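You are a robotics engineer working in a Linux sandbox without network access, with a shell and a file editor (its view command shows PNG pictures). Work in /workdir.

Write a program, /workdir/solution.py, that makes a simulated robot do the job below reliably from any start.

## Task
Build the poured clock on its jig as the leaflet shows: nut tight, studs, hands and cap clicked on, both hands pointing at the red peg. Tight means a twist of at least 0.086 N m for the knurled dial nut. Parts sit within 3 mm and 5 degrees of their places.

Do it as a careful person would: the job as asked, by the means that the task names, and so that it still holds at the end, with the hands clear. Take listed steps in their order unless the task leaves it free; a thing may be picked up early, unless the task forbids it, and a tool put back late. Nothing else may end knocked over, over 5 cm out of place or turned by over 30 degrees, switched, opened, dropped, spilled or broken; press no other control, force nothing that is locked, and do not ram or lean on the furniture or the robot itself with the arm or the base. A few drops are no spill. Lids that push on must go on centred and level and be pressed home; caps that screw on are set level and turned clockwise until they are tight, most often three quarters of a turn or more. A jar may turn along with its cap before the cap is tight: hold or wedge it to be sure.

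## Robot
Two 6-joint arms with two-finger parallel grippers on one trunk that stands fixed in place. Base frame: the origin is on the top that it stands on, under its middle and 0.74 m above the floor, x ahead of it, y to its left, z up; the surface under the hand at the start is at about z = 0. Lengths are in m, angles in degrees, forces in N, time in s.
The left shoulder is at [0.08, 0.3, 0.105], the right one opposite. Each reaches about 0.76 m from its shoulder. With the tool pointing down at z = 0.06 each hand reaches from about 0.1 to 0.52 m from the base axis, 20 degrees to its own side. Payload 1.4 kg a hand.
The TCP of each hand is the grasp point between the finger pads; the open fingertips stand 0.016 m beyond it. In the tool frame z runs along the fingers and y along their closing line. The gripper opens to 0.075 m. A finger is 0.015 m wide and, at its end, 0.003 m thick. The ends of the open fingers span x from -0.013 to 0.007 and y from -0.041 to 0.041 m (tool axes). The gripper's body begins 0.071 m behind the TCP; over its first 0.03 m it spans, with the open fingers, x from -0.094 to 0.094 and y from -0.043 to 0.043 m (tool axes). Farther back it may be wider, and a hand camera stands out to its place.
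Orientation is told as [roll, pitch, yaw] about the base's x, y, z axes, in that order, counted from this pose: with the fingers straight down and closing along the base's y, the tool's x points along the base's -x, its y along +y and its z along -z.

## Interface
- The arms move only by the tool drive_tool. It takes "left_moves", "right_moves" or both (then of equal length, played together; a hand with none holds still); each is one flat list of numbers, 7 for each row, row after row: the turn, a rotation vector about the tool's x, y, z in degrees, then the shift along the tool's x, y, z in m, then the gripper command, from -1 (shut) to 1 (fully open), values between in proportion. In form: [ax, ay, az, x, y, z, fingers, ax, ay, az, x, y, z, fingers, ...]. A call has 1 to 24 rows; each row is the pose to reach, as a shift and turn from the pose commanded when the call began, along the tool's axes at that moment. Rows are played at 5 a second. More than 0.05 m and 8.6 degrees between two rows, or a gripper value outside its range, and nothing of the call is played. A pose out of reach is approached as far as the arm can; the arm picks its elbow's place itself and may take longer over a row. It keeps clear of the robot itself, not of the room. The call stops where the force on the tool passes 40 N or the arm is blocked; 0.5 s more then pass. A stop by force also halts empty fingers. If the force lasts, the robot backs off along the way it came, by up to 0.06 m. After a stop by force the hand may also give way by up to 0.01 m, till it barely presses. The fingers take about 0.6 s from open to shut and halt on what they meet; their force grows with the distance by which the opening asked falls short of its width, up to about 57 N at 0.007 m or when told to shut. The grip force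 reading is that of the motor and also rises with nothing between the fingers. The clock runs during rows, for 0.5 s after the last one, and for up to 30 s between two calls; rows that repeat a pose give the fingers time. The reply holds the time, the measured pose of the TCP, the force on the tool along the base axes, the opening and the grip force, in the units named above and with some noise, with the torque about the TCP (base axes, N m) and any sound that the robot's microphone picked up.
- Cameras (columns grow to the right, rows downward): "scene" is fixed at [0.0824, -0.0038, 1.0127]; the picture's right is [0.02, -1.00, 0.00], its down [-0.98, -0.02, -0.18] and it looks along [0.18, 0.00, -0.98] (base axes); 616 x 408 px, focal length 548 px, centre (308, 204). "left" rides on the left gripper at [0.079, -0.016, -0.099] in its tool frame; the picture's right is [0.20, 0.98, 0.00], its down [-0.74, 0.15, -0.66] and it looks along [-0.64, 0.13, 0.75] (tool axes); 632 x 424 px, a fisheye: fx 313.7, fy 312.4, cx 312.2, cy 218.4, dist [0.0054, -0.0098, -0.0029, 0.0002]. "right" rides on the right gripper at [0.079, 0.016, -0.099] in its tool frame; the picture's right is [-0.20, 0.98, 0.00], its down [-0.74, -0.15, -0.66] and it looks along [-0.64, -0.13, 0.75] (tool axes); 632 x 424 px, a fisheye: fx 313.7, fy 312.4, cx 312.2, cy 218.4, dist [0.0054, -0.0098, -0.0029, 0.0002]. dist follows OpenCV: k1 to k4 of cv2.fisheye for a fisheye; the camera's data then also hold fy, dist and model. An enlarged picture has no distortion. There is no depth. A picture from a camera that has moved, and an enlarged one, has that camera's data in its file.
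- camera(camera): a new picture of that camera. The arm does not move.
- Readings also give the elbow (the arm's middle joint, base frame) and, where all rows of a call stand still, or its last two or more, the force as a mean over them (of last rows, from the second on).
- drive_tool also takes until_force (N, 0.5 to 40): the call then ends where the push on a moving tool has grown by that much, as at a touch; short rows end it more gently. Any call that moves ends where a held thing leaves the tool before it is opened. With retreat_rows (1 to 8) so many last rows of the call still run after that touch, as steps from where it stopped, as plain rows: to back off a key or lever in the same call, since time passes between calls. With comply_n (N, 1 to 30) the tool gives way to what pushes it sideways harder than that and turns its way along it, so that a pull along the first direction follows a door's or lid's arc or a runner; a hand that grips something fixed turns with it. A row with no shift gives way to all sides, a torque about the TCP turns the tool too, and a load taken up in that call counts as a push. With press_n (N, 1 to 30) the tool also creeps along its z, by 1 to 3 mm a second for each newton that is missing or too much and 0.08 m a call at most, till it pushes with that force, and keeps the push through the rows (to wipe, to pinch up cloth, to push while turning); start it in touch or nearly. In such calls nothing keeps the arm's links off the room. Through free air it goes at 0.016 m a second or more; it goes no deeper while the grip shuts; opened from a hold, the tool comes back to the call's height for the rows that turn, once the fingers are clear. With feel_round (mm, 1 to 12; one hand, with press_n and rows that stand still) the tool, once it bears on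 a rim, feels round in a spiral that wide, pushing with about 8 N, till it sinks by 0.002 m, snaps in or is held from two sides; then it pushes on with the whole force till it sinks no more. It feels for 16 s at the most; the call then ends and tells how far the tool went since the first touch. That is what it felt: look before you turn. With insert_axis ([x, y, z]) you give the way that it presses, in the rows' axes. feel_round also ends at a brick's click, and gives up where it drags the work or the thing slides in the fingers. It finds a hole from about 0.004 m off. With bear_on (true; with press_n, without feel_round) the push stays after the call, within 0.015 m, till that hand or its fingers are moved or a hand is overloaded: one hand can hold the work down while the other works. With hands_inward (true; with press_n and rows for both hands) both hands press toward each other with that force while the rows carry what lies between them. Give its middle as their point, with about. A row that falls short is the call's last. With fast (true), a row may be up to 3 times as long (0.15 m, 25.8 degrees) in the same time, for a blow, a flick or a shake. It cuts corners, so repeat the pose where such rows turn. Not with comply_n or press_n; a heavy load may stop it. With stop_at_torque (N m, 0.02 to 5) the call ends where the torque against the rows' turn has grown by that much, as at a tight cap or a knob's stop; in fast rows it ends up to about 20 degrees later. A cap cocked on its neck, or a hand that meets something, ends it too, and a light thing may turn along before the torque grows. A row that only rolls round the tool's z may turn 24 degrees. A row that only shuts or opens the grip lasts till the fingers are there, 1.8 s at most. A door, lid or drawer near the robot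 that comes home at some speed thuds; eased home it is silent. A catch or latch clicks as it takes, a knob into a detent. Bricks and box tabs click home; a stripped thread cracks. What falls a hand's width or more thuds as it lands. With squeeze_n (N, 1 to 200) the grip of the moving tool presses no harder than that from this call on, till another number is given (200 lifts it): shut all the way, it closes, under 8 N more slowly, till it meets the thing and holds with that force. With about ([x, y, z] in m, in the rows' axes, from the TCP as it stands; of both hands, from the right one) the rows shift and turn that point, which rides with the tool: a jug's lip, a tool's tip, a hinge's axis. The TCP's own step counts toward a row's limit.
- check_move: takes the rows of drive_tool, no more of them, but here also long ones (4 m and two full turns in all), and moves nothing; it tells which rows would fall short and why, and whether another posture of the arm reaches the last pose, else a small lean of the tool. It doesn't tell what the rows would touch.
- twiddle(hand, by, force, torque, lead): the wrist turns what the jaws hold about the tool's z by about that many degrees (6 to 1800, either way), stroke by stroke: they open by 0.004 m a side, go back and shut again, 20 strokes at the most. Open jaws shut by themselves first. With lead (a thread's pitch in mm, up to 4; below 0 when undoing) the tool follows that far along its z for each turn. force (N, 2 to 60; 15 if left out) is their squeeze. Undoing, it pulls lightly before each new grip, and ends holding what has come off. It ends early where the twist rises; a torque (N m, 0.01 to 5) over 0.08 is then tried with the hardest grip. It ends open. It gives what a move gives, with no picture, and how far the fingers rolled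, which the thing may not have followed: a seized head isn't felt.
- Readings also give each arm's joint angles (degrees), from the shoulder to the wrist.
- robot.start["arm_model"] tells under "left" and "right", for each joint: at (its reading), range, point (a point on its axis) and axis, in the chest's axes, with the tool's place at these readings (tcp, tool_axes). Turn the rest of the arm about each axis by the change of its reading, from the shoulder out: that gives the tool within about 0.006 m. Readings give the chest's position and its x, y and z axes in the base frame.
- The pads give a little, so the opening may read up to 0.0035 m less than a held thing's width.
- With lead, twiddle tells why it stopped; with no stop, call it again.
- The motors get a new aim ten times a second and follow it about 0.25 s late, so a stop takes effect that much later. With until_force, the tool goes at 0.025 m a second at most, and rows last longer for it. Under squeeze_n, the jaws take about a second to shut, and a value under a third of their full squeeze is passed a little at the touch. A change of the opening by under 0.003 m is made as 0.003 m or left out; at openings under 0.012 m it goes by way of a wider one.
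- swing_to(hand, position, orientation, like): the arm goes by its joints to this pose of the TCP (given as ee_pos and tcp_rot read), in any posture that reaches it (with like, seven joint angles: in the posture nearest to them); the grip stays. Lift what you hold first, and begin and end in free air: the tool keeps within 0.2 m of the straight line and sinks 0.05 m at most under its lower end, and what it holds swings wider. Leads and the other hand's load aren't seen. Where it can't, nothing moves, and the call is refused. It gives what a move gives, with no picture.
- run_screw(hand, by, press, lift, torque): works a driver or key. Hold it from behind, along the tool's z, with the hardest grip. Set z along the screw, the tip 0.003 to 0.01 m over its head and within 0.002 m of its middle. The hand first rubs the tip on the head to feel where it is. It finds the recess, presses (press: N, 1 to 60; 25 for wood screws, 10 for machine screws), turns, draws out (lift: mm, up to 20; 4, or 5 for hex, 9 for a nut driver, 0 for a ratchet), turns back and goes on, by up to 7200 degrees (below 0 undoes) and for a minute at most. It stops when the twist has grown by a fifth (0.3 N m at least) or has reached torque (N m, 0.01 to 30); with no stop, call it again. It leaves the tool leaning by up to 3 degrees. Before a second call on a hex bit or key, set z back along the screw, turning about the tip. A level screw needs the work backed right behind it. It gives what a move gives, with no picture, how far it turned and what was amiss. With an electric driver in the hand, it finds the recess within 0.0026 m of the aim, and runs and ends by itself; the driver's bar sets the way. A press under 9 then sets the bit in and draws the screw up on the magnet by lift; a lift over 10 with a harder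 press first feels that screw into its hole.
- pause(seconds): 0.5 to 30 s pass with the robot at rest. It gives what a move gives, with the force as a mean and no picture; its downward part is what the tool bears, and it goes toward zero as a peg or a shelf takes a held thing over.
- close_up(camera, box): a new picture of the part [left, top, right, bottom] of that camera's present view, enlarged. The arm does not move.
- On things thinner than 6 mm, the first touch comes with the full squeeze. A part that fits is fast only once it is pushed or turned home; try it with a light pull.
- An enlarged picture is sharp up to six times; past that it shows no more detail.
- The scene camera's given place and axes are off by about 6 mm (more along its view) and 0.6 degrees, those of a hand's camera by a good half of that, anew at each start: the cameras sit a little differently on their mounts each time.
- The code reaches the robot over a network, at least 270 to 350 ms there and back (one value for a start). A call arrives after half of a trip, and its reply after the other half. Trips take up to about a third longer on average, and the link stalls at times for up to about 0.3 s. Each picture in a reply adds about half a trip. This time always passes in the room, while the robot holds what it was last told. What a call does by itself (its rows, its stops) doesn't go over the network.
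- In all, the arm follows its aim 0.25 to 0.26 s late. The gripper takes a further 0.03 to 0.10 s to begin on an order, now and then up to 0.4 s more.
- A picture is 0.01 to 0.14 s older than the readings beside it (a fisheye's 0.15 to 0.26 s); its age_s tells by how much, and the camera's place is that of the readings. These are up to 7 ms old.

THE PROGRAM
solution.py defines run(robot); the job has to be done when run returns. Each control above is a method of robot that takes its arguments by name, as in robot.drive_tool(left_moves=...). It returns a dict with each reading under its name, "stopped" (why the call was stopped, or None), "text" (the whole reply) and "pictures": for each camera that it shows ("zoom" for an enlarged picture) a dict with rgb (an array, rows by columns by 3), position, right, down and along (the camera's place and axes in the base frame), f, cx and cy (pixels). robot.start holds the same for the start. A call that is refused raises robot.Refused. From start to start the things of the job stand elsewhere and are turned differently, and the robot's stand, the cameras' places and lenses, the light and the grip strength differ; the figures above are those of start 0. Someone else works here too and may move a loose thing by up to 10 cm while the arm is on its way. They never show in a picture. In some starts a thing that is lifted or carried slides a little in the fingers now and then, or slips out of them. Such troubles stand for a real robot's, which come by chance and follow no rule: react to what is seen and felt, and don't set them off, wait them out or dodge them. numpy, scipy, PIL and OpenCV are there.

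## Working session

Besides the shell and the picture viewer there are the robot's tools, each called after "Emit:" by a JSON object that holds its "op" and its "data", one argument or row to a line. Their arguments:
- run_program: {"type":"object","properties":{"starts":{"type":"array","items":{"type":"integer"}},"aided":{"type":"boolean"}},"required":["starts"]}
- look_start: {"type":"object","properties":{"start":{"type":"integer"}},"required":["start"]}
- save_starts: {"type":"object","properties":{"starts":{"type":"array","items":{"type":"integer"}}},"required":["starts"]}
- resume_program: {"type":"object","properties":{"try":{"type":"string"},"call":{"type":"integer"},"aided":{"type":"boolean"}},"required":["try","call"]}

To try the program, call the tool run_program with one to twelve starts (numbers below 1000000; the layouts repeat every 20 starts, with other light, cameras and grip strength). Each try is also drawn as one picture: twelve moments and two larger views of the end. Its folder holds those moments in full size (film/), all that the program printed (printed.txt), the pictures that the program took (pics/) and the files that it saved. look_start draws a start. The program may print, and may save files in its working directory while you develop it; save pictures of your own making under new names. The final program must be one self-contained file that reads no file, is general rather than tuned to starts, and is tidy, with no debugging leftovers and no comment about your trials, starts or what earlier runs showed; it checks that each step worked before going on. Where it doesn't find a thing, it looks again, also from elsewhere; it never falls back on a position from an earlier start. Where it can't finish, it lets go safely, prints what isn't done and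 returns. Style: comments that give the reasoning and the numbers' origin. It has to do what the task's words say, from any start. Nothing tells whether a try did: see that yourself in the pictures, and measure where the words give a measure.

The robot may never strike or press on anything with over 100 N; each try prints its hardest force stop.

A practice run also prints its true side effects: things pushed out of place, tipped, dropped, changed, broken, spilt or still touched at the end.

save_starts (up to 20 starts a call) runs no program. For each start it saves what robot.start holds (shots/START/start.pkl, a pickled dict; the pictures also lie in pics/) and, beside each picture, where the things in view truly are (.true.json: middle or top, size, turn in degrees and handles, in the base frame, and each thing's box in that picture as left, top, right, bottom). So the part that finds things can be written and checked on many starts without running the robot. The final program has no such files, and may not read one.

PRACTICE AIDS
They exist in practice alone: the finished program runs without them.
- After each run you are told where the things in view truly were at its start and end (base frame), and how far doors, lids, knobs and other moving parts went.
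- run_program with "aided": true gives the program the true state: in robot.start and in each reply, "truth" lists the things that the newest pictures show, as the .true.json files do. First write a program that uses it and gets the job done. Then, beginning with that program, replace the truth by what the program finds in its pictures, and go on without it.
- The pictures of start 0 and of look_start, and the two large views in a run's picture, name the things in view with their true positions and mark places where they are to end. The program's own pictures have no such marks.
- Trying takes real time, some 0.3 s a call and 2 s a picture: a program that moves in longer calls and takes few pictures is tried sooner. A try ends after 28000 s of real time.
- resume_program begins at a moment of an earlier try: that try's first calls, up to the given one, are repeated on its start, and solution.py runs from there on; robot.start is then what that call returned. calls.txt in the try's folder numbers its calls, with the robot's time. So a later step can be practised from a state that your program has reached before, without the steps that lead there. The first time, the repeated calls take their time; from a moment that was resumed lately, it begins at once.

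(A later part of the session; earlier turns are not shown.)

```bash
cd /workdir && sed -n 1740,2181p solution.py
```

```text
        @functools.lru_cache(None)
        def next_cost(index, top):
            lying = Thing(kind, kind.resting(places[index], turn(UP * top) @ turn([0, 90, 0])), places[index][2])
            return min([20] + [planner.cost(grip, opening) for _, grip, opening in turning_grips(lying, [-28], [44])])

        def goals(held):
            misses = {lean: abs(tilt_of(Pose(R=tool_axes(0, lean)) @ held) - tilt) for lean in range(-32, 49, 4)}
            for lean, yaw in itertools.product(sorted(misses, key=lambda a: misses[a] + abs(a) / 50)[:5], YAWS):
                R = tool_axes(yaw, lean) @ held.R
                for index, place in enumerate(places if misses[lean] < 27 else ()):
                    goal = kind.resting(place, R)
                    if in_rack:  # the stem in the hole, and the head's lower edge on the rack
                        goal = Pose(place + flat(2.5 * MM * R[:, 2], 7 * MM * length(R[:2, 2])), R)
                    later = next_cost(index, round(bearing(R[:, 2]) / 15) * 15) if tilt == 90 else 0
                    yield misses[lean] / 2 + later, off_floor(goal @ held.inv(), place[2]) @ held
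        return goals

    def set_down(self, arm, goal, end):
        """Leave the load at a resting goal, with the tool at end; it becomes the first sighting of its kind."""
        thing = arm.load
        end = end.moved(flat(goal @ thing.kind.middle - end @ thing.held @ thing.kind.middle))
        arm.travel(end.moved(UP * 8 * MM), shake=0.3)
        arm.go(end.moved(-UP * MM), stride=1.5 * MM, touch=True, shake=0.3)
        if thing.shape is STUD and tilt_of(goal) < 45:
            circle(arm, end.moved(-UP * MM))
        self.release(arm)
        thing.floor = min(floors_at(thing.kind, thing.middle, self.fixed), key=lambda z: abs(z - goal.p[2]))
        if not thing.kind.tilts:
            thing.pose = Pose(flat(thing.pose.p, thing.floor), turn(UP * bearing(thing.pose.R[:, 0])))
        self.loose[thing.kind.name].insert(0, thing)

    def put_away(self):
        """Let go of whatever is held; a loose thing is set down at a clear place."""
        for arm in self.cell.arms.values():
            if arm.load in self.fixed:
                self.release(arm)
            elif arm.load is not None:
                thing = arm.load
                arm.go(*arm.route(arm.pose)[:3])
                planner = self.planner(arm, thing)
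                for tilt in (quarter_of(arm.pose @ thing.held), 0, *thing.kind.tilts):
                    ends = [(cost + planner.cost(end := goal @ thing.held.inv(), thing.kind.width + LET_GO), goal, end)
                            for cost, goal in self.resting_goals(arm, thing, tilt, planner)(thing.held)]
                    place = next((place for _, *place in cheapest(ends) if planner.can_reach(place[1])), None)
                    if place:
                        self.set_down(arm, *place)
                        break
                else:
                    raise Trouble(f"there is no place to put the {thing.kind.name} down")

    def fetch(self, name, seats):
        """Take a thing in a grip that suits one of the seats; returns the arm and that seat.

        A thing that has tumbled is turned a quarter at a time: taken with the hand leaning one way, and set down
        with it leaning the other way. A thing in a tight spot is first carried to a clear one.
        """
        for _ in range(8):
            arm, thing = self.locate(name)
            planner, tilt, square = self.planner(arm, thing), quarter_of(thing.pose), True
            if tilt == 0:
                plan = planner.plan(thing, upright_grips(thing), lambda held: [(0, seat) for seat in seats])
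                if plan:
                    self.take(arm, thing, *plan[:2])
                    return arm, plan[2]
            else:
                plan = planner.plan(thing, turning_grips(thing), self.resting_goals(arm, thing, tilt - 90, planner))
            if not plan:
                self.awkward.append(flat(thing.middle))
                square = abs(thing.pose.R[2, 2]) > 0.95
                for goal_tilt in [tilt] + [90] * (not square):
                    plan = plan or planner.plan(thing, carrying_grips(thing),
                                                self.resting_goals(arm, thing, goal_tilt, planner))
            if not plan:
                raise Trouble(f"there is no way to grip the {name}")
            self.take(arm, thing, *plan[:2], square)
            self.set_down(arm, *plan[2:])
        raise Trouble(f"the {name} does not come to stand upright")


def circle(arm, pose):
    """Rub round in a spiral from 3 mm out to the middle: a part that rests on a rim drops in on the way."""
    arm.go(*[pose.moved(heading(90 * row) * 3 * MM * (1 - row / 22)) for row in range(23)], touch=True)


# ---------------------------------------------------------------- mounting a part

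def line_up(bench, arm, seat, mark, height):
    """Bring the load to a height over its seat, and return the seat as it is seen from here.

    mark is a thing that is fixed to the seat. Both it and the load are measured in the same picture, so that
    the arm's own errors cancel.
    """
    for _ in range(3):
        edges = bench.look(arm, [arm.load] + [mark], 3 * MM)
        beside = [thing for thing in bench.fixed if thing.kind.name != "board"]
        bench.check_hold(arm, edges, beside)
        hidden_by = [arm.load] + [thing for thing in beside if thing.kind is not mark.kind]
        score, pose = fit(edges, mark.shape, [mark.pose], 4 * MM, [0, 0, mark.shape is JIG, 2, 2, 0], hidden_by)
        if score < SEEN:
            raise Lost(f"the seat of the {arm.load.kind.name} is not where it was")
        seat, mark.pose = pose @ mark.pose.inv() @ seat, pose
        goal = seat @ arm.load.held.inv()
        miss = length(flat(goal.p - arm.pose.p))
        if miss > 0.3 * MM:
            arm.go(goal.moved(UP * height), shake=0.4)
        if miss < 1.5 * MM:
            break
    return seat


def feel_round(arm, _):
    """The robot's own search, for a hub whose bore has caught the shaft: circling only drags that round the shaft."""
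    arm.drive(([0.0] * 6 + [arm.fingers]) * 3, press_n=3, feel_round=3, insert_axis=(-UP @ arm.read_pose.R).tolist())
    arm.aim = None


def sinks(arm, seat, height, searches):
    """Lower the load to a height over its seat, past a rim that could stop it; tells whether it got there.

    Friction leaves the hand up to 1.5 mm high; each height is chosen 3.5 mm or more under its rim.
    """
    goal = (seat @ arm.load.held.inv()).moved(UP * height)

    def is_down():
        return arm.pose.p[2] - goal.p[2] < 2.1 * MM
    arm.go(goal, stride=1.5 * MM, touch=True, shake=0.3)
    if not is_down() and arm.pose.p[2] - goal.p[2] < 3.5 * MM:
        arm.go(goal.moved(-UP * 1.5 * MM), touch=True, shake=0.3)
    for seek in searches:
        if not is_down():
            # Bearing on the rim with 2 mm of command, about 4 N, the part can slide.
            arm.go(bearing_on := Pose(flat(goal.p, arm.pose.p[2] - 2 * MM), goal.R), touch=True)
            seek(arm, bearing_on)
            arm.go(goal, stride=1.5 * MM, touch=True, shake=0.3)
    return is_down() and length(flat(arm.pose.p - goal.p)) < 2.5 * MM  # farther out it has slid down beside its pin


def lay(_, arm, goal):
    """Set the load down; past its last rim nothing can hold it up."""
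    arm.go(goal.moved(-UP * 0.5 * MM), stride=1.5 * MM, touch=True, shake=0.3)
    return True


def lay_face(bench, arm, goal):
    """The pinch lets the face tilt, so its peg hole can be left on the peg's tip, 8 mm up: then it is swung to and fro."""
    face = arm.load
    seat = goal @ face.held
    for swing in (0, 2, -2, 4, -4):
        lay(bench, arm, about(seat.p, UP * swing) @ goal)
        bench.check_hold(arm)
        if max(face.pose.p[2], (face.pose @ [PEG_RADIUS * MM, 0, 0])[2]) < seat.p[2] + 4 * MM:
            return True
    return False


def press(bench, arm, goal):
    """Press the load home; tells whether it snapped.

    That takes about 15 N, and the soft arm gives 2 N for each mm of command. From 25 N on, a push on a stud would
    tip the face over the jig's posts.
    """
    for depth in np.arange(1, 17, 1.25) * MM:
        if not bench.cell.unsnapped or arm.reading("wrist_force")[2] > 21 or arm.pose.p[2] < goal.p[2] - 3 * MM:
            break
        arm.go(goal.moved(-UP * depth), touch=True)
    return not bench.cell.unsnapped


def point_and_press(bench, arm, goal):
    """A hand cannot be turned once it is home, so its blade gets a last look while the hub is free on the shaft."""
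    hand = arm.load
    wanted = bearing((goal @ hand.held).R[:, 0])
    for _ in range(3):
        bench.check_hold(arm, hidden_by=bench.mounted("face"))
        error = wrap(bearing(hand.pose.R[:, 0]) - wanted)
        if abs(error) < 1:
            break
        goal = about(hand.pose.p, -UP * error) @ Pose(flat(arm.pose.p, goal.p[2]), arm.pose.R)
        arm.go(goal.moved(UP * 1.5 * MM), touch=True, shake=0.3)
    return press(bench, arm, goal)


def mount(bench, name, seat, mark, looks, rims, finish):
    """Fetch a part, put it on its seat and see that it sits there.

    looks: the heights (mm) at which it is lined up; rims: the further heights that it has to sink to.
    """
    arm, seat = bench.fetch(name, [seat @ Pose(R=turn(UP * yaw)) for yaw in range(0, 360, KINDS[name].period or 15)])
    thing, bench.cell.unsnapped = arm.load, 1
    arm.travel((seat @ thing.held.inv()).moved(UP * (looks[0] + 2) * MM), shake=0.4)
    # Only a part that is held for pressing stays put in the fingers under the 8 N of the robot's own search.
    searches = {press: [circle, feel_round], point_and_press: [feel_round]}.get(finish, [circle])
    for _ in range(3):
        for height in (*looks, *rims):
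            if height != looks[0] and not sinks(arm, seat, height * MM, searches):
                break
            if height in looks:
                seat = line_up(bench, arm, seat, mark, height * MM)
        else:
            if finish(bench, arm, seat @ thing.held.inv()):
                bench.release(arm)
                thing.pose, thing.floor = seat, seat.p[2]
                # What has snapped home is fast, even if the light leaves its outline faint.
                bench.spot(arm, thing, 2.5 * MM, sure=not bench.cell.unsnapped)
                bench.fixed.append(thing)
                return thing
        clear_of_pin = (seat @ thing.held.inv()).p[2] + (looks[0] + 4) * MM
        arm.go(Pose(flat(arm.pose.p, clear_of_pin), arm.pose.R), stride=3 * MM, shake=0.4)
    raise Stuck(f"the {name} does not go onto its seat")


# ---------------------------------------------------------------- the leaflet's steps

def on_shaft(bench, height):
    """The pose at this height (mm) over the movement's underside, on its axis and facing the red peg."""
    pegged = (bench.mounted("face") or [bench.the("jig")])[0]
    return Pose(bench.the("movement").pose.p + UP * height * MM, turn(UP * bearing(pegged.pose.R[:, 0])))


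def as_mark(thing, shape=None):
    return Thing(thing.kind, thing.pose, shape=shape)


def shaft_mark(bench):
    """The shaft with all that is mounted on it over the face."""
    bodies = [(0, 0, SHAFT_PROFILE)] + [drum(radius, z, z + height) for name, radius, z, height in [
        ("nut", 10.8, NUT_SEAT, 8), ("hour hand", 7.5, HOUR_SEAT, 7.6), ("minute hand", 7.5, MINUTE_SEAT, 7.6)]
        if bench.mounted(name)]
    return as_mark(bench.the("movement"), Shape(bodies, spacing=0.5))


# Heights over the movement's underside (mm). The nut first rests on the thread's start, 4 mm over its seat.
WASHER_SEAT, FACE_SEAT, NUT_SEAT, NUT_START, HOUR_SEAT, MINUTE_SEAT, CAP_SEAT = 16, 20, 25, 29, 34, 41.7, 49.5


def mount_movement(bench):
    jig = bench.the("jig")
    mount(bench, "movement", jig.pose.moved(UP * 18 * MM), as_mark(jig), [12], [4], lay)


def mount_washer(bench):
    mount(bench, "washer", on_shaft(bench, WASHER_SEAT), as_mark(bench.the("movement")), [42, 21], [13], lay)


def mount_face(bench):
    face = mount(bench, "face", on_shaft(bench, FACE_SEAT), as_mark(bench.the("jig")), [39], [17, 10, 3], lay_face)
    bench.cell.roofs.append(face)


def start_nut(bench):
    mount(bench, "nut", on_shaft(bench, NUT_START), shaft_mark(bench), [29, 8], [0.5], lay)


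def nut_strokes(bench, point):
    """The arm, lean and yaws (clockwise) of the longest stroke round the nut; an upright hand is preferred."""
    strokes = []
    for arm, lean in itertools.product(bench.cell.arms.values(), (0, 8, 16, 24)):
        planner = bench.planner(arm, bench.the("nut"))
        yaws = bearing(arm.outward(point)) + np.arange(105, -106, -7)
        for free, run in itertools.groupby(yaws, lambda yaw: planner.cost(tips_at(point, yaw, lean), 0.031) < 4):
            strokes.append((arm, lean, list(run) if free else []))
    return max(strokes, key=lambda stroke: len(stroke[2]) - stroke[1] - 20 * length(stroke[0].outward(point)))


def nut_height(bench, arm):
    """Measure the shaft and the nut on it; returns how far the nut still stands over its seat."""
    nut, movement = bench.the("nut"), bench.the("movement")
    edges, hidden_by = bench.look(arm, [nut], 0.012), bench.mounted("face")
    poses = [movement.pose.moved(UP * z * MM) for z in np.arange(-1, 2.1, 0.5)]
    score, shaft = fit(edges, SHAFT, poses, 3 * MM, [0, 0, 0, 1, 1, 1], hidden_by + [nut])
    poses = [shaft.moved(UP * z * MM) for z in np.arange(NUT_SEAT - 1, NUT_START + 3, 0.5)]
    nut_score, nut.pose = fit(edges, NUT, poses, 0.3 * MM, [0, 0, 0, 0.1, 0.1, 1], [Thing(None, shaft, shape=SHAFT)])
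    if min(score, nut_score) < SEEN:
        raise Lost("the nut is not seen on the shaft")
    return nut.pose.p[2] - shaft.p[2] - NUT_SEAT * MM


def tighten_nut(bench):
    """Turn the nut down stroke by stroke, till the twist stops the hand twice running with the nut on the face.

    The stop of 0.12 N m lies over the 0.086 that count as tight, but the twist grows by only 0.007 N m a degree and
    its reading scatters by 0.02. So a last nip with the hardest grip takes it to about 0.2, which the thread bears.
    The nut takes six turns; the fingers stay level with its middle all the way.
    """
    nut = bench.the("nut")
    arm, lean, yaws = nut_strokes(bench, on_shaft(bench, NUT_SEAT + 2).p)
    if len(yaws) < 10:
        raise Trouble("there is no room to turn the nut")
    arm, height = bench.use(arm.hand), on_shaft(bench, NUT_SEAT + 2).p[2]
    slow = np.arange(yaws[0], yaws[0] - 60, -3)

    def grips(yaws):
        return [tips_at(flat(nut.pose.p, height), yaw, lean) for yaw in yaws]

    def is_stopped(stroke, squeeze, twist):
        """Grip, turn through the stroke's yaws or till the twist is reached, let go and turn back."""
        arm.set_fingers(0, 7, squeeze_n=squeeze)
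        if abs(arm.width - nut.kind.width) > 3 * MM:
            arm.set_fingers(0.031, 4)
            raise Lost("the fingers have missed the nut")
        first = arm.pose
        stopped = arm.go(*grips(stroke[1:]), touch=True, stop_at_torque=twist)["stopped"]
        angle = (bearing(first.R[:, 1]) - bearing(arm.pose.R[:, 1]) + 20) % 360 - 20
        arm.set_fingers(0.031, 4)
        arm.go(*grips([yaw for yaw in yaws[::-1] if yaw > yaws[0] - angle] or yaws[:1]), shake=0.3)
        return bool(stopped)

    arm.travel(grips(yaws)[0].moved(UP * 0.016), 0.031, shake=0.3)
    nut_height(bench, arm)
    arm.go(grips(yaws)[0], stride=3 * MM, shake=0.3)
    for _ in range(int(10 * 360 / (yaws[0] - yaws[-1])) + 5):
        if all(is_stopped(stroke, nut.kind.squeeze, 0.12) for stroke in (yaws, slow)) and nut_height(bench, arm) < 0.8 * MM:
            is_stopped(slow[:12], 57, 0.2)
            arm.go(arm.pose.moved(UP * 0.022), stride=6 * MM)
            return
    raise Trouble("the nut does not get tight")


def mount_stud(bench):
    face = bench.the("face")
    holes = [face.pose @ Pose(np.array([x, y, 5]) * MM) for x, y in STUD_HOLES]
    seat = Pose(next(hole for hole in holes if gaps(hole.p + 4 * MM * UP, bench.mounted("stud")) > 0.01).p)
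    mount(bench, "stud", seat, Thing(face.kind, seat, shape=HOLE), [7.5], [1], press)


def mount_hour_hand(bench):
    mount(bench, "hour hand", on_shaft(bench, HOUR_SEAT), shaft_mark(bench), [23.5, 10.5], [1], point_and_press)


def mount_minute_hand(bench):
    mount(bench, "minute hand", on_shaft(bench, MINUTE_SEAT), shaft_mark(bench), [15.5, 9.5], [1], point_and_press)


def mount_cap(bench):
    mount(bench, "cap", on_shaft(bench, CAP_SEAT), shaft_mark(bench), [7.5], [1], press)


def read_dial(bench, *hands):
    """Measure the face from above; returns by how many degrees each of these hands points past the peg's hole."""
    face = bench.the("face")
    arm = bench.use("right")
    bench.face_toward(arm, Thing(face.kind, on_shaft(bench, 50), shape=CAP), -4, beyond=0.03)
    edges, on_top = Edges(arm.close_up(face.pose @ FACE.points, 0)), [t for t in bench.fixed if t.pose.p[2] > face.pose.p[2]]
    for thing in (face, *hands):
        poses = [about(thing.pose.p, UP * yaw) @ thing.pose for yaw in range(-20, 21, 2)]
        hidden_by = [other for other in on_top if other.pose.p[2] > thing.pose.p[2]]
        score, thing.pose = fit(edges, thing.shape, poses, 4 * MM, [0, 0, 3, 2, 2, 0], hidden_by)
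        if score < SEEN:
            raise Lost(f"the {thing.kind.name} is not seen on the clock")
    shaft = bench.the("movement")
    shaft.pose = Pose(flat(face.pose.p, shaft.pose.p[2]), shaft.pose.R)
    return [wrap(bearing(hand.pose.R[:, 0]) - bearing(face.pose.R[:, 0])) for hand in hands]


def seat_afresh(bench, thing, angle):
    """Take a pressed part again, ease it up by 2.5 mm, which frees it but keeps it on its pin, turn it and press it."""
    arm, seat = bench.use("right"), about(thing.pose.p, UP * angle) @ thing.pose
    plan = bench.planner(arm, thing).plan(thing, upright_grips(thing), lambda held: [(0, seat)])
    if plan:
        bench.grip(arm, thing, *plan[:2])
        goal = about(thing.pose.p, UP * angle) @ arm.pose
        arm.go(arm.pose.moved(UP * 2.5 * MM), goal.moved(UP * 2.5 * MM), touch=True, shake=0.3)
        press(bench, arm, goal)
        bench.release(arm)
        thing.pose = seat


def check_seat(bench):
    """See that the part pressed last has stayed home, and that a hand points at the peg.

    The peg has a degree of play in the face, so a hand that is over 3.5 degrees off the face's hole is set again.
    """
    thing = bench.fixed[-1]
    for allowed in (3.5, 3.5, 5):
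        error = read_dial(bench, thing)[0] if thing.kind.period else 0
        if abs(error) < allowed and not bench.cell.unsnapped:
            return
        if allowed < 5:
            seat_afresh(bench, thing, -error)
    raise Trouble(f"the {thing.kind.name} does not sit as it should")


def check_hands(bench):
    errors = read_dial(bench, bench.the("hour hand"), bench.the("minute hand"))
    if max(map(abs, errors)) > 5:
        raise Trouble("a hand has turned away from the peg")


# What each step achieves, and its stages; a stage that goes wrong is begun again by itself.
STEPS = [("movement in the nest", mount_movement),
         ("washer on the shaft", mount_washer),
         ("face on the shaft and the peg", mount_face),
         ("nut tight", start_nut, tighten_nut, read_dial),
         *[(f"stud {number} clicked in", mount_stud, check_seat) for number in (1, 2, 3, 4)],
         ("hour hand clicked on, pointing at the peg", mount_hour_hand, check_seat),
         ("minute hand clicked on, pointing at the peg", mount_minute_hand, check_seat),
         ("cap clicked on, with both hands still at the peg", mount_cap, check_seat, check_hands)]


def attempt(bench, stage):
    """Do a stage; where it goes wrong, put down what is held, look round if a thing is lost, and begin again."""
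    trouble = None
    for _ in range(10):
        try:
            bench.put_away()
            if isinstance(trouble, Lost):
                bench.look_round()
            return stage(bench)
        except (Lost, Stuck) as error:
            trouble = error
    raise trouble


def stand_clear(cell):
    """Park both arms. A load that found no better place is lowered till it touches, and left there."""
    for arm in sorted(cell.arms.values(), key=lambda arm: abs(arm.pose.p[1])):
        with contextlib.suppress(Trouble):
            if arm.load is not None:
                arm.go(Pose(flat(arm.pose.p, TIP_Z), arm.pose.R), stride=5 * MM, touch=True, until_force=12)
                arm.load = None
                arm.set_fingers(min(arm.width + LET_GO, FULL_OPENING), 4)
        with contextlib.suppress(Trouble):
            park(arm)


def run(robot):
    cell, bench, steps = Cell(robot), None, list(STEPS)
    try:
        bench = Bench(cell)
        while steps:
            for stage in steps[0][1:]:
                attempt(bench, stage)
            steps.pop(0)
        print("The clock is built.")
    except FAILURES as trouble:
        print(f"Stopped: {trouble}. Not done: {'; '.join(step[0] for step in steps)}.")
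        with contextlib.suppress(*FAILURES):
            if bench:
                bench.put_away()
    finally:
        stand_clear(cell)
```

Emit:
{"op": "run_program", "data": {
  "starts": [71,72,73,74,75,76],
  "aided": false
}}

```text
start 71: the program ran to its end; ended at 1729 s after 666 calls; force stops 0; side effects: none; picture: runs/056_start71/film.png
truly, at the start (base frame, m): clock jig middle [0.312, 0.047, 0.023], turned -90.0 degrees; clock movement middle [0.373, -0.124, 0.036], turned -96.0 degrees; rubber washer middle [0.314, -0.201, 0.018], turned -96.0 degrees; poured clock face middle [0.332, 0.333, 0.034], turned -86.0 degrees; knurled dial nut middle [0.261, -0.299, 0.013], turned 21.0 degrees; hour stud middle [0.304, -0.125, 0.016], turned 174.0 degrees; hour stud middle [0.26, -0.142, 0.02], turned -96.0 degrees; hour stud middle [0.298, -0.176, 0.016], turned -88.0 degrees; hour stud middle [0.227, -0.242, 0.016], turned -8.0 degrees; short hour hand middle [0.398, -0.21, 0.02], turned -96.0 degrees; long minute hand middle [0.378, -0.263, 0.02], turned -96.0 degrees; centre cap middle [0.328, -0.326, 0.014], turned -140.0 degrees; clock face board middle [0.332, 0.333, 0.016], turned -86.0 degrees; clock parts board middle [0.334, -0.203, 0.011], turned -96.0 degrees; pair of blue shorts middle [0.583, -0.384, 0.034], its own corners (two of the hem, then the upper outer ends) [[0.629, -0.394, 0.001], [0.62, -0.265, 0.001], [0.516, -0.266, 0.006], [0.49, -0.414, 0.002]], the middle of its top edge [0.563, -0.308, 0.001], 18% lying open; purple t-shirt middle [0.568, 0.447, 0.035], its own corners (two of the hem, then the upper outer ends) [[0.649, 0.442, 0.002], [0.573, 0.424, 0.001], [0.552, 0.545, 0.001], [0.629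, 0.374, 0.003]], the middle of its top edge [0.476, 0.5, 0.002], 17% lying open
truly, at the end (base frame, m): clock jig middle [0.312, 0.047, 0.023], turned -90.0 degrees; clock movement middle [0.313, 0.046, 0.045], turned 0.0 degrees; rubber washer middle [0.312, 0.046, 0.036], turned -53.0 degrees; poured clock face middle [0.312, 0.047, 0.04], turned -90.0 degrees; knurled dial nut middle [0.313, 0.046, 0.047], turned 36.0 degrees; hour stud middle [0.252, 0.047, 0.046], turned -156.0 degrees; hour stud middle [0.313, 0.107, 0.046], turned -79.0 degrees; hour stud middle [0.312, -0.013, 0.046], turned -112.0 degrees; hour stud middle [0.372, 0.047, 0.046], turned -21.0 degrees; short hour hand middle [0.332, 0.046, 0.056], turned -91.0 degrees; long minute hand middle [0.343, 0.046, 0.064], turned -91.0 degrees; centre cap middle [0.313, 0.046, 0.073], turned -95.0 degrees; clock face board middle [0.332, 0.333, 0.016], turned -86.0 degrees; clock parts board middle [0.334, -0.203, 0.011], turned -96.0 degrees; purple t-shirt middle [0.568, 0.447, 0.035], its own corners (two of the hem, then the upper outer ends) [[0.649, 0.442, 0.002], [0.573, 0.424, 0.001], [0.552, 0.545, 0.001], [0.629, 0.374, 0.003]], the middle of its top edge [0.476, 0.5, 0.002], 17% lying open; pair of blue shorts middle [0.583, -0.384, 0.034], its own corners (two of the hem, then the upper outer ends) [[0.629, -0.394, 0.001], [0.62, -0.265, 0.001], [0.516, -0.266, 0.006], [0.49, -0.414, 0.002]], the middle of its top edge [0.563, -0.308, 0.001], 18% lying open
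The clock is built.

start 72: the program ran to its end; ended at 1634 s after 619 calls; force stops 0; side effects: none; picture: runs/056_start72/film.png
truly, at the start (base frame, m): clock jig middle [0.312, -0.003, 0.023], turned -90.0 degrees; clock movement middle [0.386, -0.181, 0.036], turned 100.0 degrees; rubber washer middle [0.307, -0.253, 0.018], turned -90.0 degrees; poured clock face middle [0.331, 0.228, 0.034], turned -73.0 degrees; knurled dial nut middle [0.252, -0.338, 0.013], turned -90.0 degrees; hour stud middle [0.247, -0.158, 0.02], turned -90.0 degrees; hour stud middle [0.247, -0.2, 0.02], turned -90.0 degrees; hour stud middle [0.247, -0.242, 0.02], turned -90.0 degrees; hour stud middle [0.225, -0.299, 0.016], turned 14.0 degrees; short hour hand middle [0.391, -0.253, 0.02], turned -90.0 degrees; long minute hand middle [0.377, -0.308, 0.02], turned -90.0 degrees; centre cap middle [0.306, -0.369, 0.014], turned -134.0 degrees; clock parts board middle [0.327, -0.253, 0.011], turned -90.0 degrees; clock face board middle [0.331, 0.228, 0.016], turned -73.0 degrees; purple t-shirt middle [0.568, 0.397, 0.035], its own corners (two of the hem, then the upper outer ends) [[0.649, 0.392, 0.002], [0.573, 0.374, 0.001], [0.552, 0.495, 0.001], [0.629, 0.324, 0.003]], the middle of its top edge [0.476, 0.45, 0.002], 17% lying open; pair of blue shorts middle [0.583, -0.434, 0.034], its own corners (two of the hem, then the upper outer ends) [[0.629, -0.444, 0.001], [0.62, -0.315, 0.001], [0.516, -0.316, 0.006], [0.49, -0.464, 0.002]], the middle of its top edge [0.563, -0.358, 0.001], 18% lying open
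truly, at the end (base frame, m): clock jig middle [0.312, -0.003, 0.023], turned -90.0 degrees; clock movement middle [0.313, -0.002, 0.045], turned 179.0 degrees; poured clock face middle [0.312, -0.002, 0.04], turned -91.0 degrees; knurled dial nut middle [0.313, -0.002, 0.047], turned -29.0 degrees; hour stud middle [0.312, -0.062, 0.046], turned -89.0 degrees; hour stud middle [0.252, -0.001, 0.046], turned -60.0 degrees; hour stud middle [0.313, 0.058, 0.046], turned -91.0 degrees; hour stud middle [0.372, -0.002, 0.046], turned 18.0 degrees; short hour hand middle [0.332, -0.002, 0.056], turned -90.0 degrees; long minute hand middle [0.343, -0.003, 0.064], turned -91.0 degrees; centre cap middle [0.313, -0.002, 0.073], turned -73.0 degrees; clock parts board middle [0.327, -0.253, 0.011], turned -90.0 degrees; clock face board middle [0.331, 0.228, 0.016], turned -73.0 degrees; purple t-shirt middle [0.568, 0.397, 0.035], its own corners (two of the hem, then the upper outer ends) [[0.649, 0.392, 0.002], [0.573, 0.374, 0.001], [0.552, 0.495, 0.001], [0.629, 0.324, 0.003]], the middle of its top edge [0.476, 0.45, 0.002], 17% lying open; pair of blue shorts middle [0.583, -0.434, 0.034], its own corners (two of the hem, then the upper outer ends) [[0.629, -0.444, 0.001], [0.62, -0.315, 0.001], [0.516, -0.316, 0.006], [0.49, -0.464, 0.002]], the middle of its top edge [0.563, -0.358, 0.001], 18% lying open
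The clock is built.

start 73: the program ran to its end; ended at 1771 s after 680 calls; force stops 0; side effects: none; picture: runs/056_start73/film.png
truly, at the start (base frame, m): clock jig middle [0.334, 0.001, 0.023], turned -96.0 degrees; clock movement middle [0.314, -0.172, 0.036], turned 166.0 degrees; rubber washer middle [0.306, -0.249, 0.018], turned -85.0 degrees; poured clock face middle [0.312, 0.281, 0.034], turned -53.0 degrees; knurled dial nut middle [0.274, -0.365, 0.013], turned -132.0 degrees; hour stud middle [0.278, -0.159, 0.016], turned 175.0 degrees; hour stud middle [0.241, -0.202, 0.02], turned -85.0 degrees; hour stud middle [0.27, -0.25, 0.016], turned 153.0 degrees; hour stud middle [0.229, -0.302, 0.016], turned -150.0 degrees; short hour hand middle [0.39, -0.242, 0.02], turned -85.0 degrees; long minute hand middle [0.381, -0.298, 0.02], turned -85.0 degrees; centre cap middle [0.331, -0.356, 0.014], turned 7.0 degrees; clock face board middle [0.312, 0.281, 0.016], turned -53.0 degrees; clock parts board middle [0.326, -0.248, 0.011], turned -85.0 degrees; purple t-shirt middle [0.568, 0.397, 0.035], its own corners (two of the hem, then the upper outer ends) [[0.649, 0.392, 0.002], [0.573, 0.374, 0.001], [0.552, 0.495, 0.001], [0.629, 0.324, 0.003]], the middle of its top edge [0.476, 0.45, 0.002], 17% lying open; pair of blue shorts middle [0.583, -0.434, 0.034], its own corners (two of the hem, then the upper outer ends) [[0.629, -0.444, 0.001], [0.62, -0.315, 0.001], [0.516, -0.316, 0.006], [0.49, -0.464, 0.002]], the middle of its top edge [0.563, -0.358, 0.001], 18% lying open
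truly, at the end (base frame, m): clock jig middle [0.334, 0.001, 0.023], turned -96.0 degrees; clock movement middle [0.334, 0.002, 0.045], turned -96.0 degrees; poured clock face middle [0.335, 0.002, 0.04], turned -96.0 degrees; knurled dial nut middle [0.334, 0.002, 0.047], turned -109.0 degrees; hour stud middle [0.328, -0.057, 0.046], turned -89.0 degrees; hour stud middle [0.275, 0.009, 0.046], turned -68.0 degrees; hour stud middle [0.394, -0.004, 0.046], turned 169.0 degrees; hour stud middle [0.341, 0.062, 0.046], turned -141.0 degrees; short hour hand middle [0.353, -0.001, 0.056], turned -97.0 degrees; long minute hand middle [0.364, -0.002, 0.064], turned -97.0 degrees; centre cap middle [0.334, 0.002, 0.073], turned 62.0 degrees; clock face board middle [0.312, 0.281, 0.016], turned -53.0 degrees; clock parts board middle [0.326, -0.247, 0.011], turned -85.0 degrees; purple t-shirt middle [0.568, 0.397, 0.035], its own corners (two of the hem, then the upper outer ends) [[0.649, 0.392, 0.002], [0.573, 0.374, 0.001], [0.552, 0.495, 0.001], [0.629, 0.324, 0.003]], the middle of its top edge [0.476, 0.45, 0.002], 17% lying open; pair of blue shorts middle [0.583, -0.434, 0.034], its own corners (two of the hem, then the upper outer ends) [[0.629, -0.444, 0.001], [0.62, -0.315, 0.001], [0.516, -0.316, 0.006], [0.49, -0.464, 0.002]], the middle of its top edge [0.563, -0.358, 0.001], 18% lying open
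The clock is built.

start 74: the program ran to its end; ended at 2184 s after 836 calls; force stops 0; side effects: none; picture: runs/056_start74/film.png
truly, at the start (base frame, m): clock jig middle [0.273, -0.048, 0.023], turned 115.0 degrees; clock movement middle [0.26, -0.22, 0.036], turned 76.0 degrees; rubber washer middle [0.257, -0.303, 0.018], turned -90.0 degrees; poured clock face middle [0.276, 0.209, 0.034], turned -99.0 degrees; knurled dial nut middle [0.202, -0.388, 0.013], turned -90.0 degrees; hour stud middle [0.197, -0.208, 0.02], turned -90.0 degrees; hour stud middle [0.197, -0.25, 0.02], turned -90.0 degrees; hour stud middle [0.197, -0.292, 0.02], turned -90.0 degrees; hour stud middle [0.227, -0.342, 0.016], turned -38.0 degrees; short hour hand middle [0.341, -0.303, 0.02], turned -90.0 degrees; long minute hand middle [0.327, -0.358, 0.02], turned -90.0 degrees; centre cap middle [0.285, -0.419, 0.014], turned 88.0 degrees; purple t-shirt middle [0.518, 0.347, 0.035], its own corners (two of the hem, then the upper outer ends) [[0.599, 0.342, 0.002], [0.523, 0.324, 0.001], [0.502, 0.445, 0.001], [0.579, 0.274, 0.003]], the middle of its top edge [0.426, 0.4, 0.002], 17% lying open; clock parts board middle [0.277, -0.303, 0.011], turned -90.0 degrees; clock face board middle [0.276, 0.209, 0.016], turned -99.0 degrees; pair of blue shorts middle [0.533, -0.484, 0.034], its own corners (two of the hem, then the upper outer ends) [[0.579, -0.494, 0.001], [0.57, -0.365, 0.001], [0.466, -0.366, 0.006], [0.44, -0.514, 0.002]], the middle of its top edge [0.513, -0.408, 0.001], 18% lying open
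truly, at the end (base frame, m): clock jig middle [0.273, -0.048, 0.023], turned 115.0 degrees; clock movement middle [0.273, -0.048, 0.045], turned -155.0 degrees; poured clock face middle [0.274, -0.047, 0.04], turned 116.0 degrees; knurled dial nut middle [0.273, -0.048, 0.047], turned -3.0 degrees; hour stud middle [0.248, 0.007, 0.046], turned -105.0 degrees; hour stud middle [0.299, -0.102, 0.046], turned -30.0 degrees; hour stud middle [0.219, -0.073, 0.046], turned 3.0 degrees; hour stud middle [0.328, -0.022, 0.046], turned -23.0 degrees; short hour hand middle [0.256, -0.057, 0.056], turned 116.0 degrees; long minute hand middle [0.246, -0.061, 0.064], turned 115.0 degrees; centre cap middle [0.273, -0.048, 0.073], turned 171.0 degrees; clock parts board middle [0.277, -0.303, 0.011], turned -90.0 degrees; clock face board middle [0.277, 0.209, 0.016], turned -99.0 degrees; purple t-shirt middle [0.518, 0.347, 0.035], its own corners (two of the hem, then the upper outer ends) [[0.599, 0.342, 0.002], [0.523, 0.324, 0.001], [0.502, 0.445, 0.001], [0.579, 0.274, 0.003]], the middle of its top edge [0.426, 0.4, 0.002], 17% lying open; pair of blue shorts middle [0.533, -0.484, 0.034], its own corners (two of the hem, then the upper outer ends) [[0.579, -0.494, 0.001], [0.57, -0.365, 0.001], [0.466, -0.366, 0.006], [0.44, -0.514, 0.002]], the middle of its top edge [0.513, -0.408, 0.001], 18% lying open
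The clock is built.

start 75: the program ran to its end; ended at 1781 s after 672 calls; force stops 0; side effects: none; picture: runs/056_start75/film.png
truly, at the start (base frame, m): clock jig middle [0.243, -0.033, 0.023], turned -100.0 degrees; clock movement middle [0.272, -0.2, 0.036], turned -67.0 degrees; rubber washer middle [0.257, -0.303, 0.018], turned -90.0 degrees; poured clock face middle [0.281, 0.226, 0.034], turned -68.0 degrees; knurled dial nut middle [0.202, -0.388, 0.013], turned -90.0 degrees; hour stud middle [0.197, -0.208, 0.02], turned -90.0 degrees; hour stud middle [0.197, -0.25, 0.02], turned -90.0 degrees; hour stud middle [0.197, -0.292, 0.02], turned -90.0 degrees; hour stud middle [0.227, -0.351, 0.016], turned -42.0 degrees; short hour hand middle [0.341, -0.303, 0.02], turned -90.0 degrees; long minute hand middle [0.327, -0.358, 0.02], turned -90.0 degrees; centre cap middle [0.292, -0.459, 0.005], turned 160.0 degrees; purple t-shirt middle [0.518, 0.347, 0.035], its own corners (two of the hem, then the upper outer ends) [[0.599, 0.342, 0.002], [0.523, 0.324, 0.001], [0.502, 0.445, 0.001], [0.579, 0.274, 0.003]], the middle of its top edge [0.426, 0.4, 0.002], 17% lying open; clock parts board middle [0.277, -0.303, 0.011], turned -90.0 degrees; clock face board middle [0.281, 0.226, 0.016], turned -68.0 degrees; pair of blue shorts middle [0.533, -0.484, 0.034], its own corners (two of the hem, then the upper outer ends) [[0.579, -0.494, 0.001], [0.57, -0.365, 0.001], [0.466, -0.366, 0.006], [0.44, -0.514, 0.002]], the middle of its top edge [0.513, -0.408, 0.001], 18% lying open
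truly, at the end (base frame, m): clock jig middle [0.243, -0.033, 0.023], turned -100.0 degrees; clock movement middle [0.243, -0.033, 0.045], turned -11.0 degrees; poured clock face middle [0.242, -0.033, 0.04], turned -100.0 degrees; knurled dial nut middle [0.243, -0.033, 0.047], turned 5.0 degrees; hour stud middle [0.232, -0.092, 0.046], turned -119.0 degrees; hour stud middle [0.302, -0.043, 0.046], turned -14.0 degrees; hour stud middle [0.253, 0.026, 0.046], turned -92.0 degrees; hour stud middle [0.183, -0.023, 0.046], turned 76.0 degrees; short hour hand middle [0.262, -0.036, 0.056], turned -100.0 degrees; long minute hand middle [0.273, -0.038, 0.064], turned -100.0 degrees; centre cap middle [0.243, -0.033, 0.073], turned -122.0 degrees; clock parts board middle [0.277, -0.303, 0.011], turned -90.0 degrees; clock face board middle [0.281, 0.226, 0.016], turned -68.0 degrees; purple t-shirt middle [0.518, 0.347, 0.035], its own corners (two of the hem, then the upper outer ends) [[0.599, 0.342, 0.002], [0.523, 0.324, 0.001], [0.502, 0.445, 0.001], [0.579, 0.274, 0.003]], the middle of its top edge [0.426, 0.4, 0.002], 17% lying open; pair of blue shorts middle [0.533, -0.484, 0.034], its own corners (two of the hem, then the upper outer ends) [[0.579, -0.494, 0.001], [0.57, -0.365, 0.001], [0.466, -0.366, 0.006], [0.44, -0.514, 0.002]], the middle of its top edge [0.513, -0.408, 0.001], 18% lying open
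The clock is built.

start 76: the program ran to its end; ended at 831 s after 260 calls; force stops 0; side effects: none; picture: runs/056_start76/film.png
truly, at the start (base frame, m): clock jig middle [0.262, 0.047, 0.023], turned -90.0 degrees; clock movement middle [0.328, -0.11, 0.036], turned 161.0 degrees; rubber washer middle [0.264, -0.204, 0.018], turned -92.0 degrees; poured clock face middle [0.235, 0.306, 0.034], turned -97.0 degrees; knurled dial nut middle [0.205, -0.287, 0.013], turned -92.0 degrees; hour stud middle [0.248, -0.111, 0.016], turned 135.0 degrees; hour stud middle [0.232, -0.151, 0.016], turned 82.0 degrees; hour stud middle [0.204, -0.191, 0.02], turned -92.0 degrees; hour stud middle [0.196, -0.263, 0.016], turned 179.0 degrees; short hour hand middle [0.348, -0.208, 0.02], turned -92.0 degrees; long minute hand middle [0.332, -0.262, 0.02], turned -92.0 degrees; centre cap middle [0.267, -0.278, 0.014], turned 25.0 degrees; pair of blue shorts middle [0.533, -0.384, 0.034], its own corners (two of the hem, then the upper outer ends) [[0.579, -0.394, 0.001], [0.57, -0.265, 0.001], [0.466, -0.266, 0.006], [0.44, -0.414, 0.002]], the middle of its top edge [0.513, -0.308, 0.001], 18% lying open; clock parts board middle [0.284, -0.205, 0.011], turned -92.0 degrees; clock face board middle [0.235, 0.306, 0.016], turned -97.0 degrees; purple t-shirt middle [0.518, 0.447, 0.035], its own corners (two of the hem, then the upper outer ends) [[0.599, 0.442, 0.002], [0.523, 0.424, 0.001], [0.502, 0.545, 0.001], [0.579, 0.374, 0.003]], the middle of its top edge [0.426, 0.5, 0.002], 17% lying open
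truly, at the end (base frame, m): clock jig middle [0.262, 0.047, 0.023], turned -90.0 degrees; clock movement middle [0.285, 0.045, 0.053], turned -150.0 degrees; rubber washer middle [0.264, -0.204, 0.018], turned -92.0 degrees; poured clock face middle [0.235, 0.306, 0.034], turned -97.0 degrees; knurled dial nut middle [0.205, -0.287, 0.013], turned -92.0 degrees; hour stud middle [0.248, -0.111, 0.016], turned 135.0 degrees; hour stud middle [0.232, -0.151, 0.016], turned 82.0 degrees; hour stud middle [0.204, -0.191, 0.02], turned -92.0 degrees; hour stud middle [0.196, -0.263, 0.016], turned 179.0 degrees; short hour hand middle [0.348, -0.208, 0.02], turned -92.0 degrees; long minute hand middle [0.332, -0.262, 0.02], turned -92.0 degrees; centre cap middle [0.267, -0.278, 0.014], turned 25.0 degrees; clock face board middle [0.235, 0.306, 0.016], turned -97.0 degrees; clock parts board middle [0.284, -0.205, 0.011], turned -92.0 degrees; purple t-shirt middle [0.518, 0.447, 0.035], its own corners (two of the hem, then the upper outer ends) [[0.599, 0.442, 0.002], [0.523, 0.424, 0.001], [0.502, 0.545, 0.001], [0.579, 0.374, 0.003]], the middle of its top edge [0.426, 0.5, 0.002], 17% lying open; pair of blue shorts middle [0.533, -0.384, 0.034], its own corners (two of the hem, then the upper outer ends) [[0.579, -0.394, 0.001], [0.57, -0.265, 0.001], [0.466, -0.266, 0.006], [0.44, -0.414, 0.002]], the middle of its top edge [0.513, -0.308, 0.001], 18% lying open
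Stopped: there is no way to grip the movement. Not done: movement in the nest; washer on the shaft; face on the shaft and the peg; nut tight; stud 1 clicked in; stud 2 clicked in; stud 3 clicked in; stud 4 clicked in; hour hand clicked on, pointing at the peg; minute hand clicked on, pointing at the peg; cap clicked on, with both hands still at the peg.
```

View /workdir/runs/056_start76/film.png

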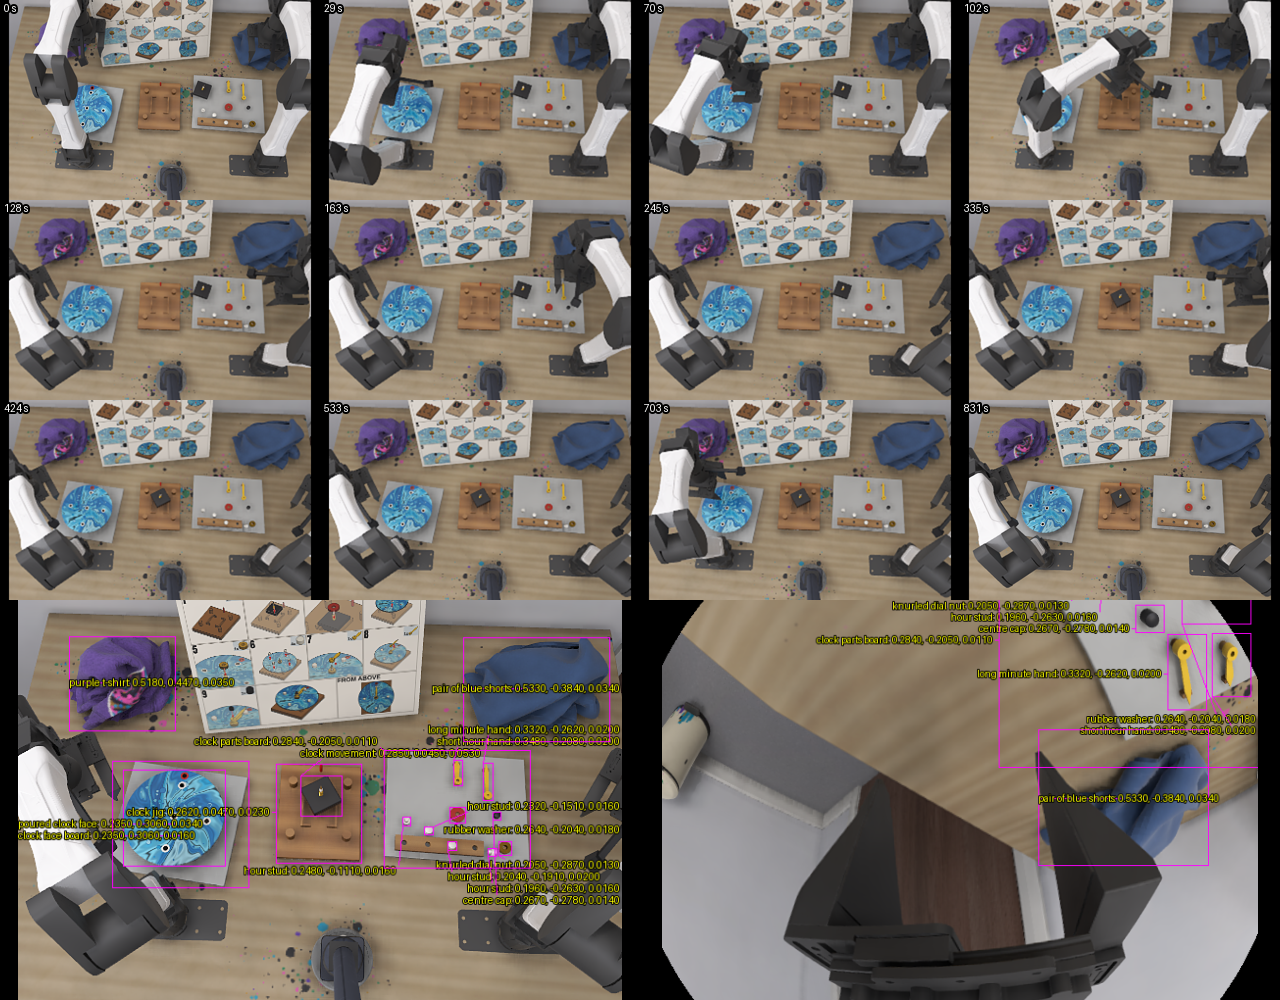

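```bash
cd /workdir && ls runs/056_start76 && ls runs/056_start76/pics | grep png | tr '\n' ' ' && sed -n 55,260p runs/056_start76/calls.txt | cut -c1-120 | awk 'NR<=60'
```

```text
calls.txt
film
film.png
pics
printed.txt
solution.py
000_left.png 000_right.png 000_scene.png 003_left.png 007_left.png 011_left.png 015_left.png 019_left.png 023_left.png 026_left.png 030_left.png 034_left.png 038_left.png 042_left.png 046_left.png 050_left.png 055_right.png 059_right.png 063_right.png 067_right.png 071_right.png 075_right.png 077_right.png 082_right.png 085_right.png 089_right.png 093_right.png 096_right.png 100_right.png 102_zoom.png 104_zoom.png 105_zoom.png 106_zoom.png 110_zoom.png 115_zoom.png 120_zoom.png 122_zoom.png 128_right.png 131_right.png 135_right.png 138_right.png 142_right.png 145_right.png 147_right.png 151_right.png 154_right.png 157_right.png 161_right.png 164_right.png 167_right.png 172_left.png 175_left.png 179_left.png 182_left.png 185_left.png 189_left.png 191_left.png 194_left.png 197_left.png 201_left.png 204_left.png 207_left.png 210_left.png 216_zoom.png 219_right.png 222_right.png 225_right.png 229_right.png 232_right.png 235_right.png 237_right.png 241_right.png 244_right.png 247_right.png 250_right.png 254_right.png 257_right.png 261_left.png 264_left.png 268_left.png 271_left.png 274_left.png 277_left.png 279_left.png 283_left.png 286_left.png 289_left.png 292_left.png 295_left.png 299_left.png 303_zoom.png 55 156.7 s camera
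56 162.4 s drive_tool
57 162.8 s camera
58 168.8 s drive_tool
59 171.9 s drive_tool
60 172.3 s camera
61 178.2 s drive_tool
62 179.2 s drive_tool
63 179.8 s camera
64 185.7 s drive_tool
65 187.0 s drive_tool
66 187.4 s camera
67 193.5 s drive_tool
68 195.5 s drive_tool
69 195.9 s camera
70 201.9 s drive_tool
71 203.6 s drive_tool
72 204.0 s camera
73 209.9 s drive_tool
74 211.7 s drive_tool
75 212.1 s camera
76 216.8 s drive_tool
77 245.1 s close_up
78 245.7 s close_up
79 246.4 s close_up
80 247.1 s close_up
81 277.5 s check_move
82 282.0 s drive_tool
83 282.4 s close_up
84 283.5 s check_move
85 283.9 s check_move
86 289.7 s drive_tool
87 291.2 s drive_tool
88 291.6 s close_up
89 295.8 s drive_tool
90 300.2 s drive_tool
91 303.1 s drive_tool
92 303.5 s close_up
93 305.5 s drive_tool
94 305.9 s close_up
95 311.1 s drive_tool
96 312.8 s drive_tool
97 318.5 s drive_tool
98 321.0 s drive_tool
99 321.4 s camera
100 327.2 s drive_tool
101 328.6 s drive_tool
102 329.1 s camera
103 335.0 s drive_tool
104 338.1 s drive_tool
105 338.6 s camera
106 344.5 s drive_tool
107 345.6 s drive_tool
108 346.0 s camera
109 352.0 s drive_tool
110 355.1 s drive_tool
111 355.5 s camera
112 361.4 s drive_tool
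113 363.2 s drive_tool
114 363.7 s camera
```

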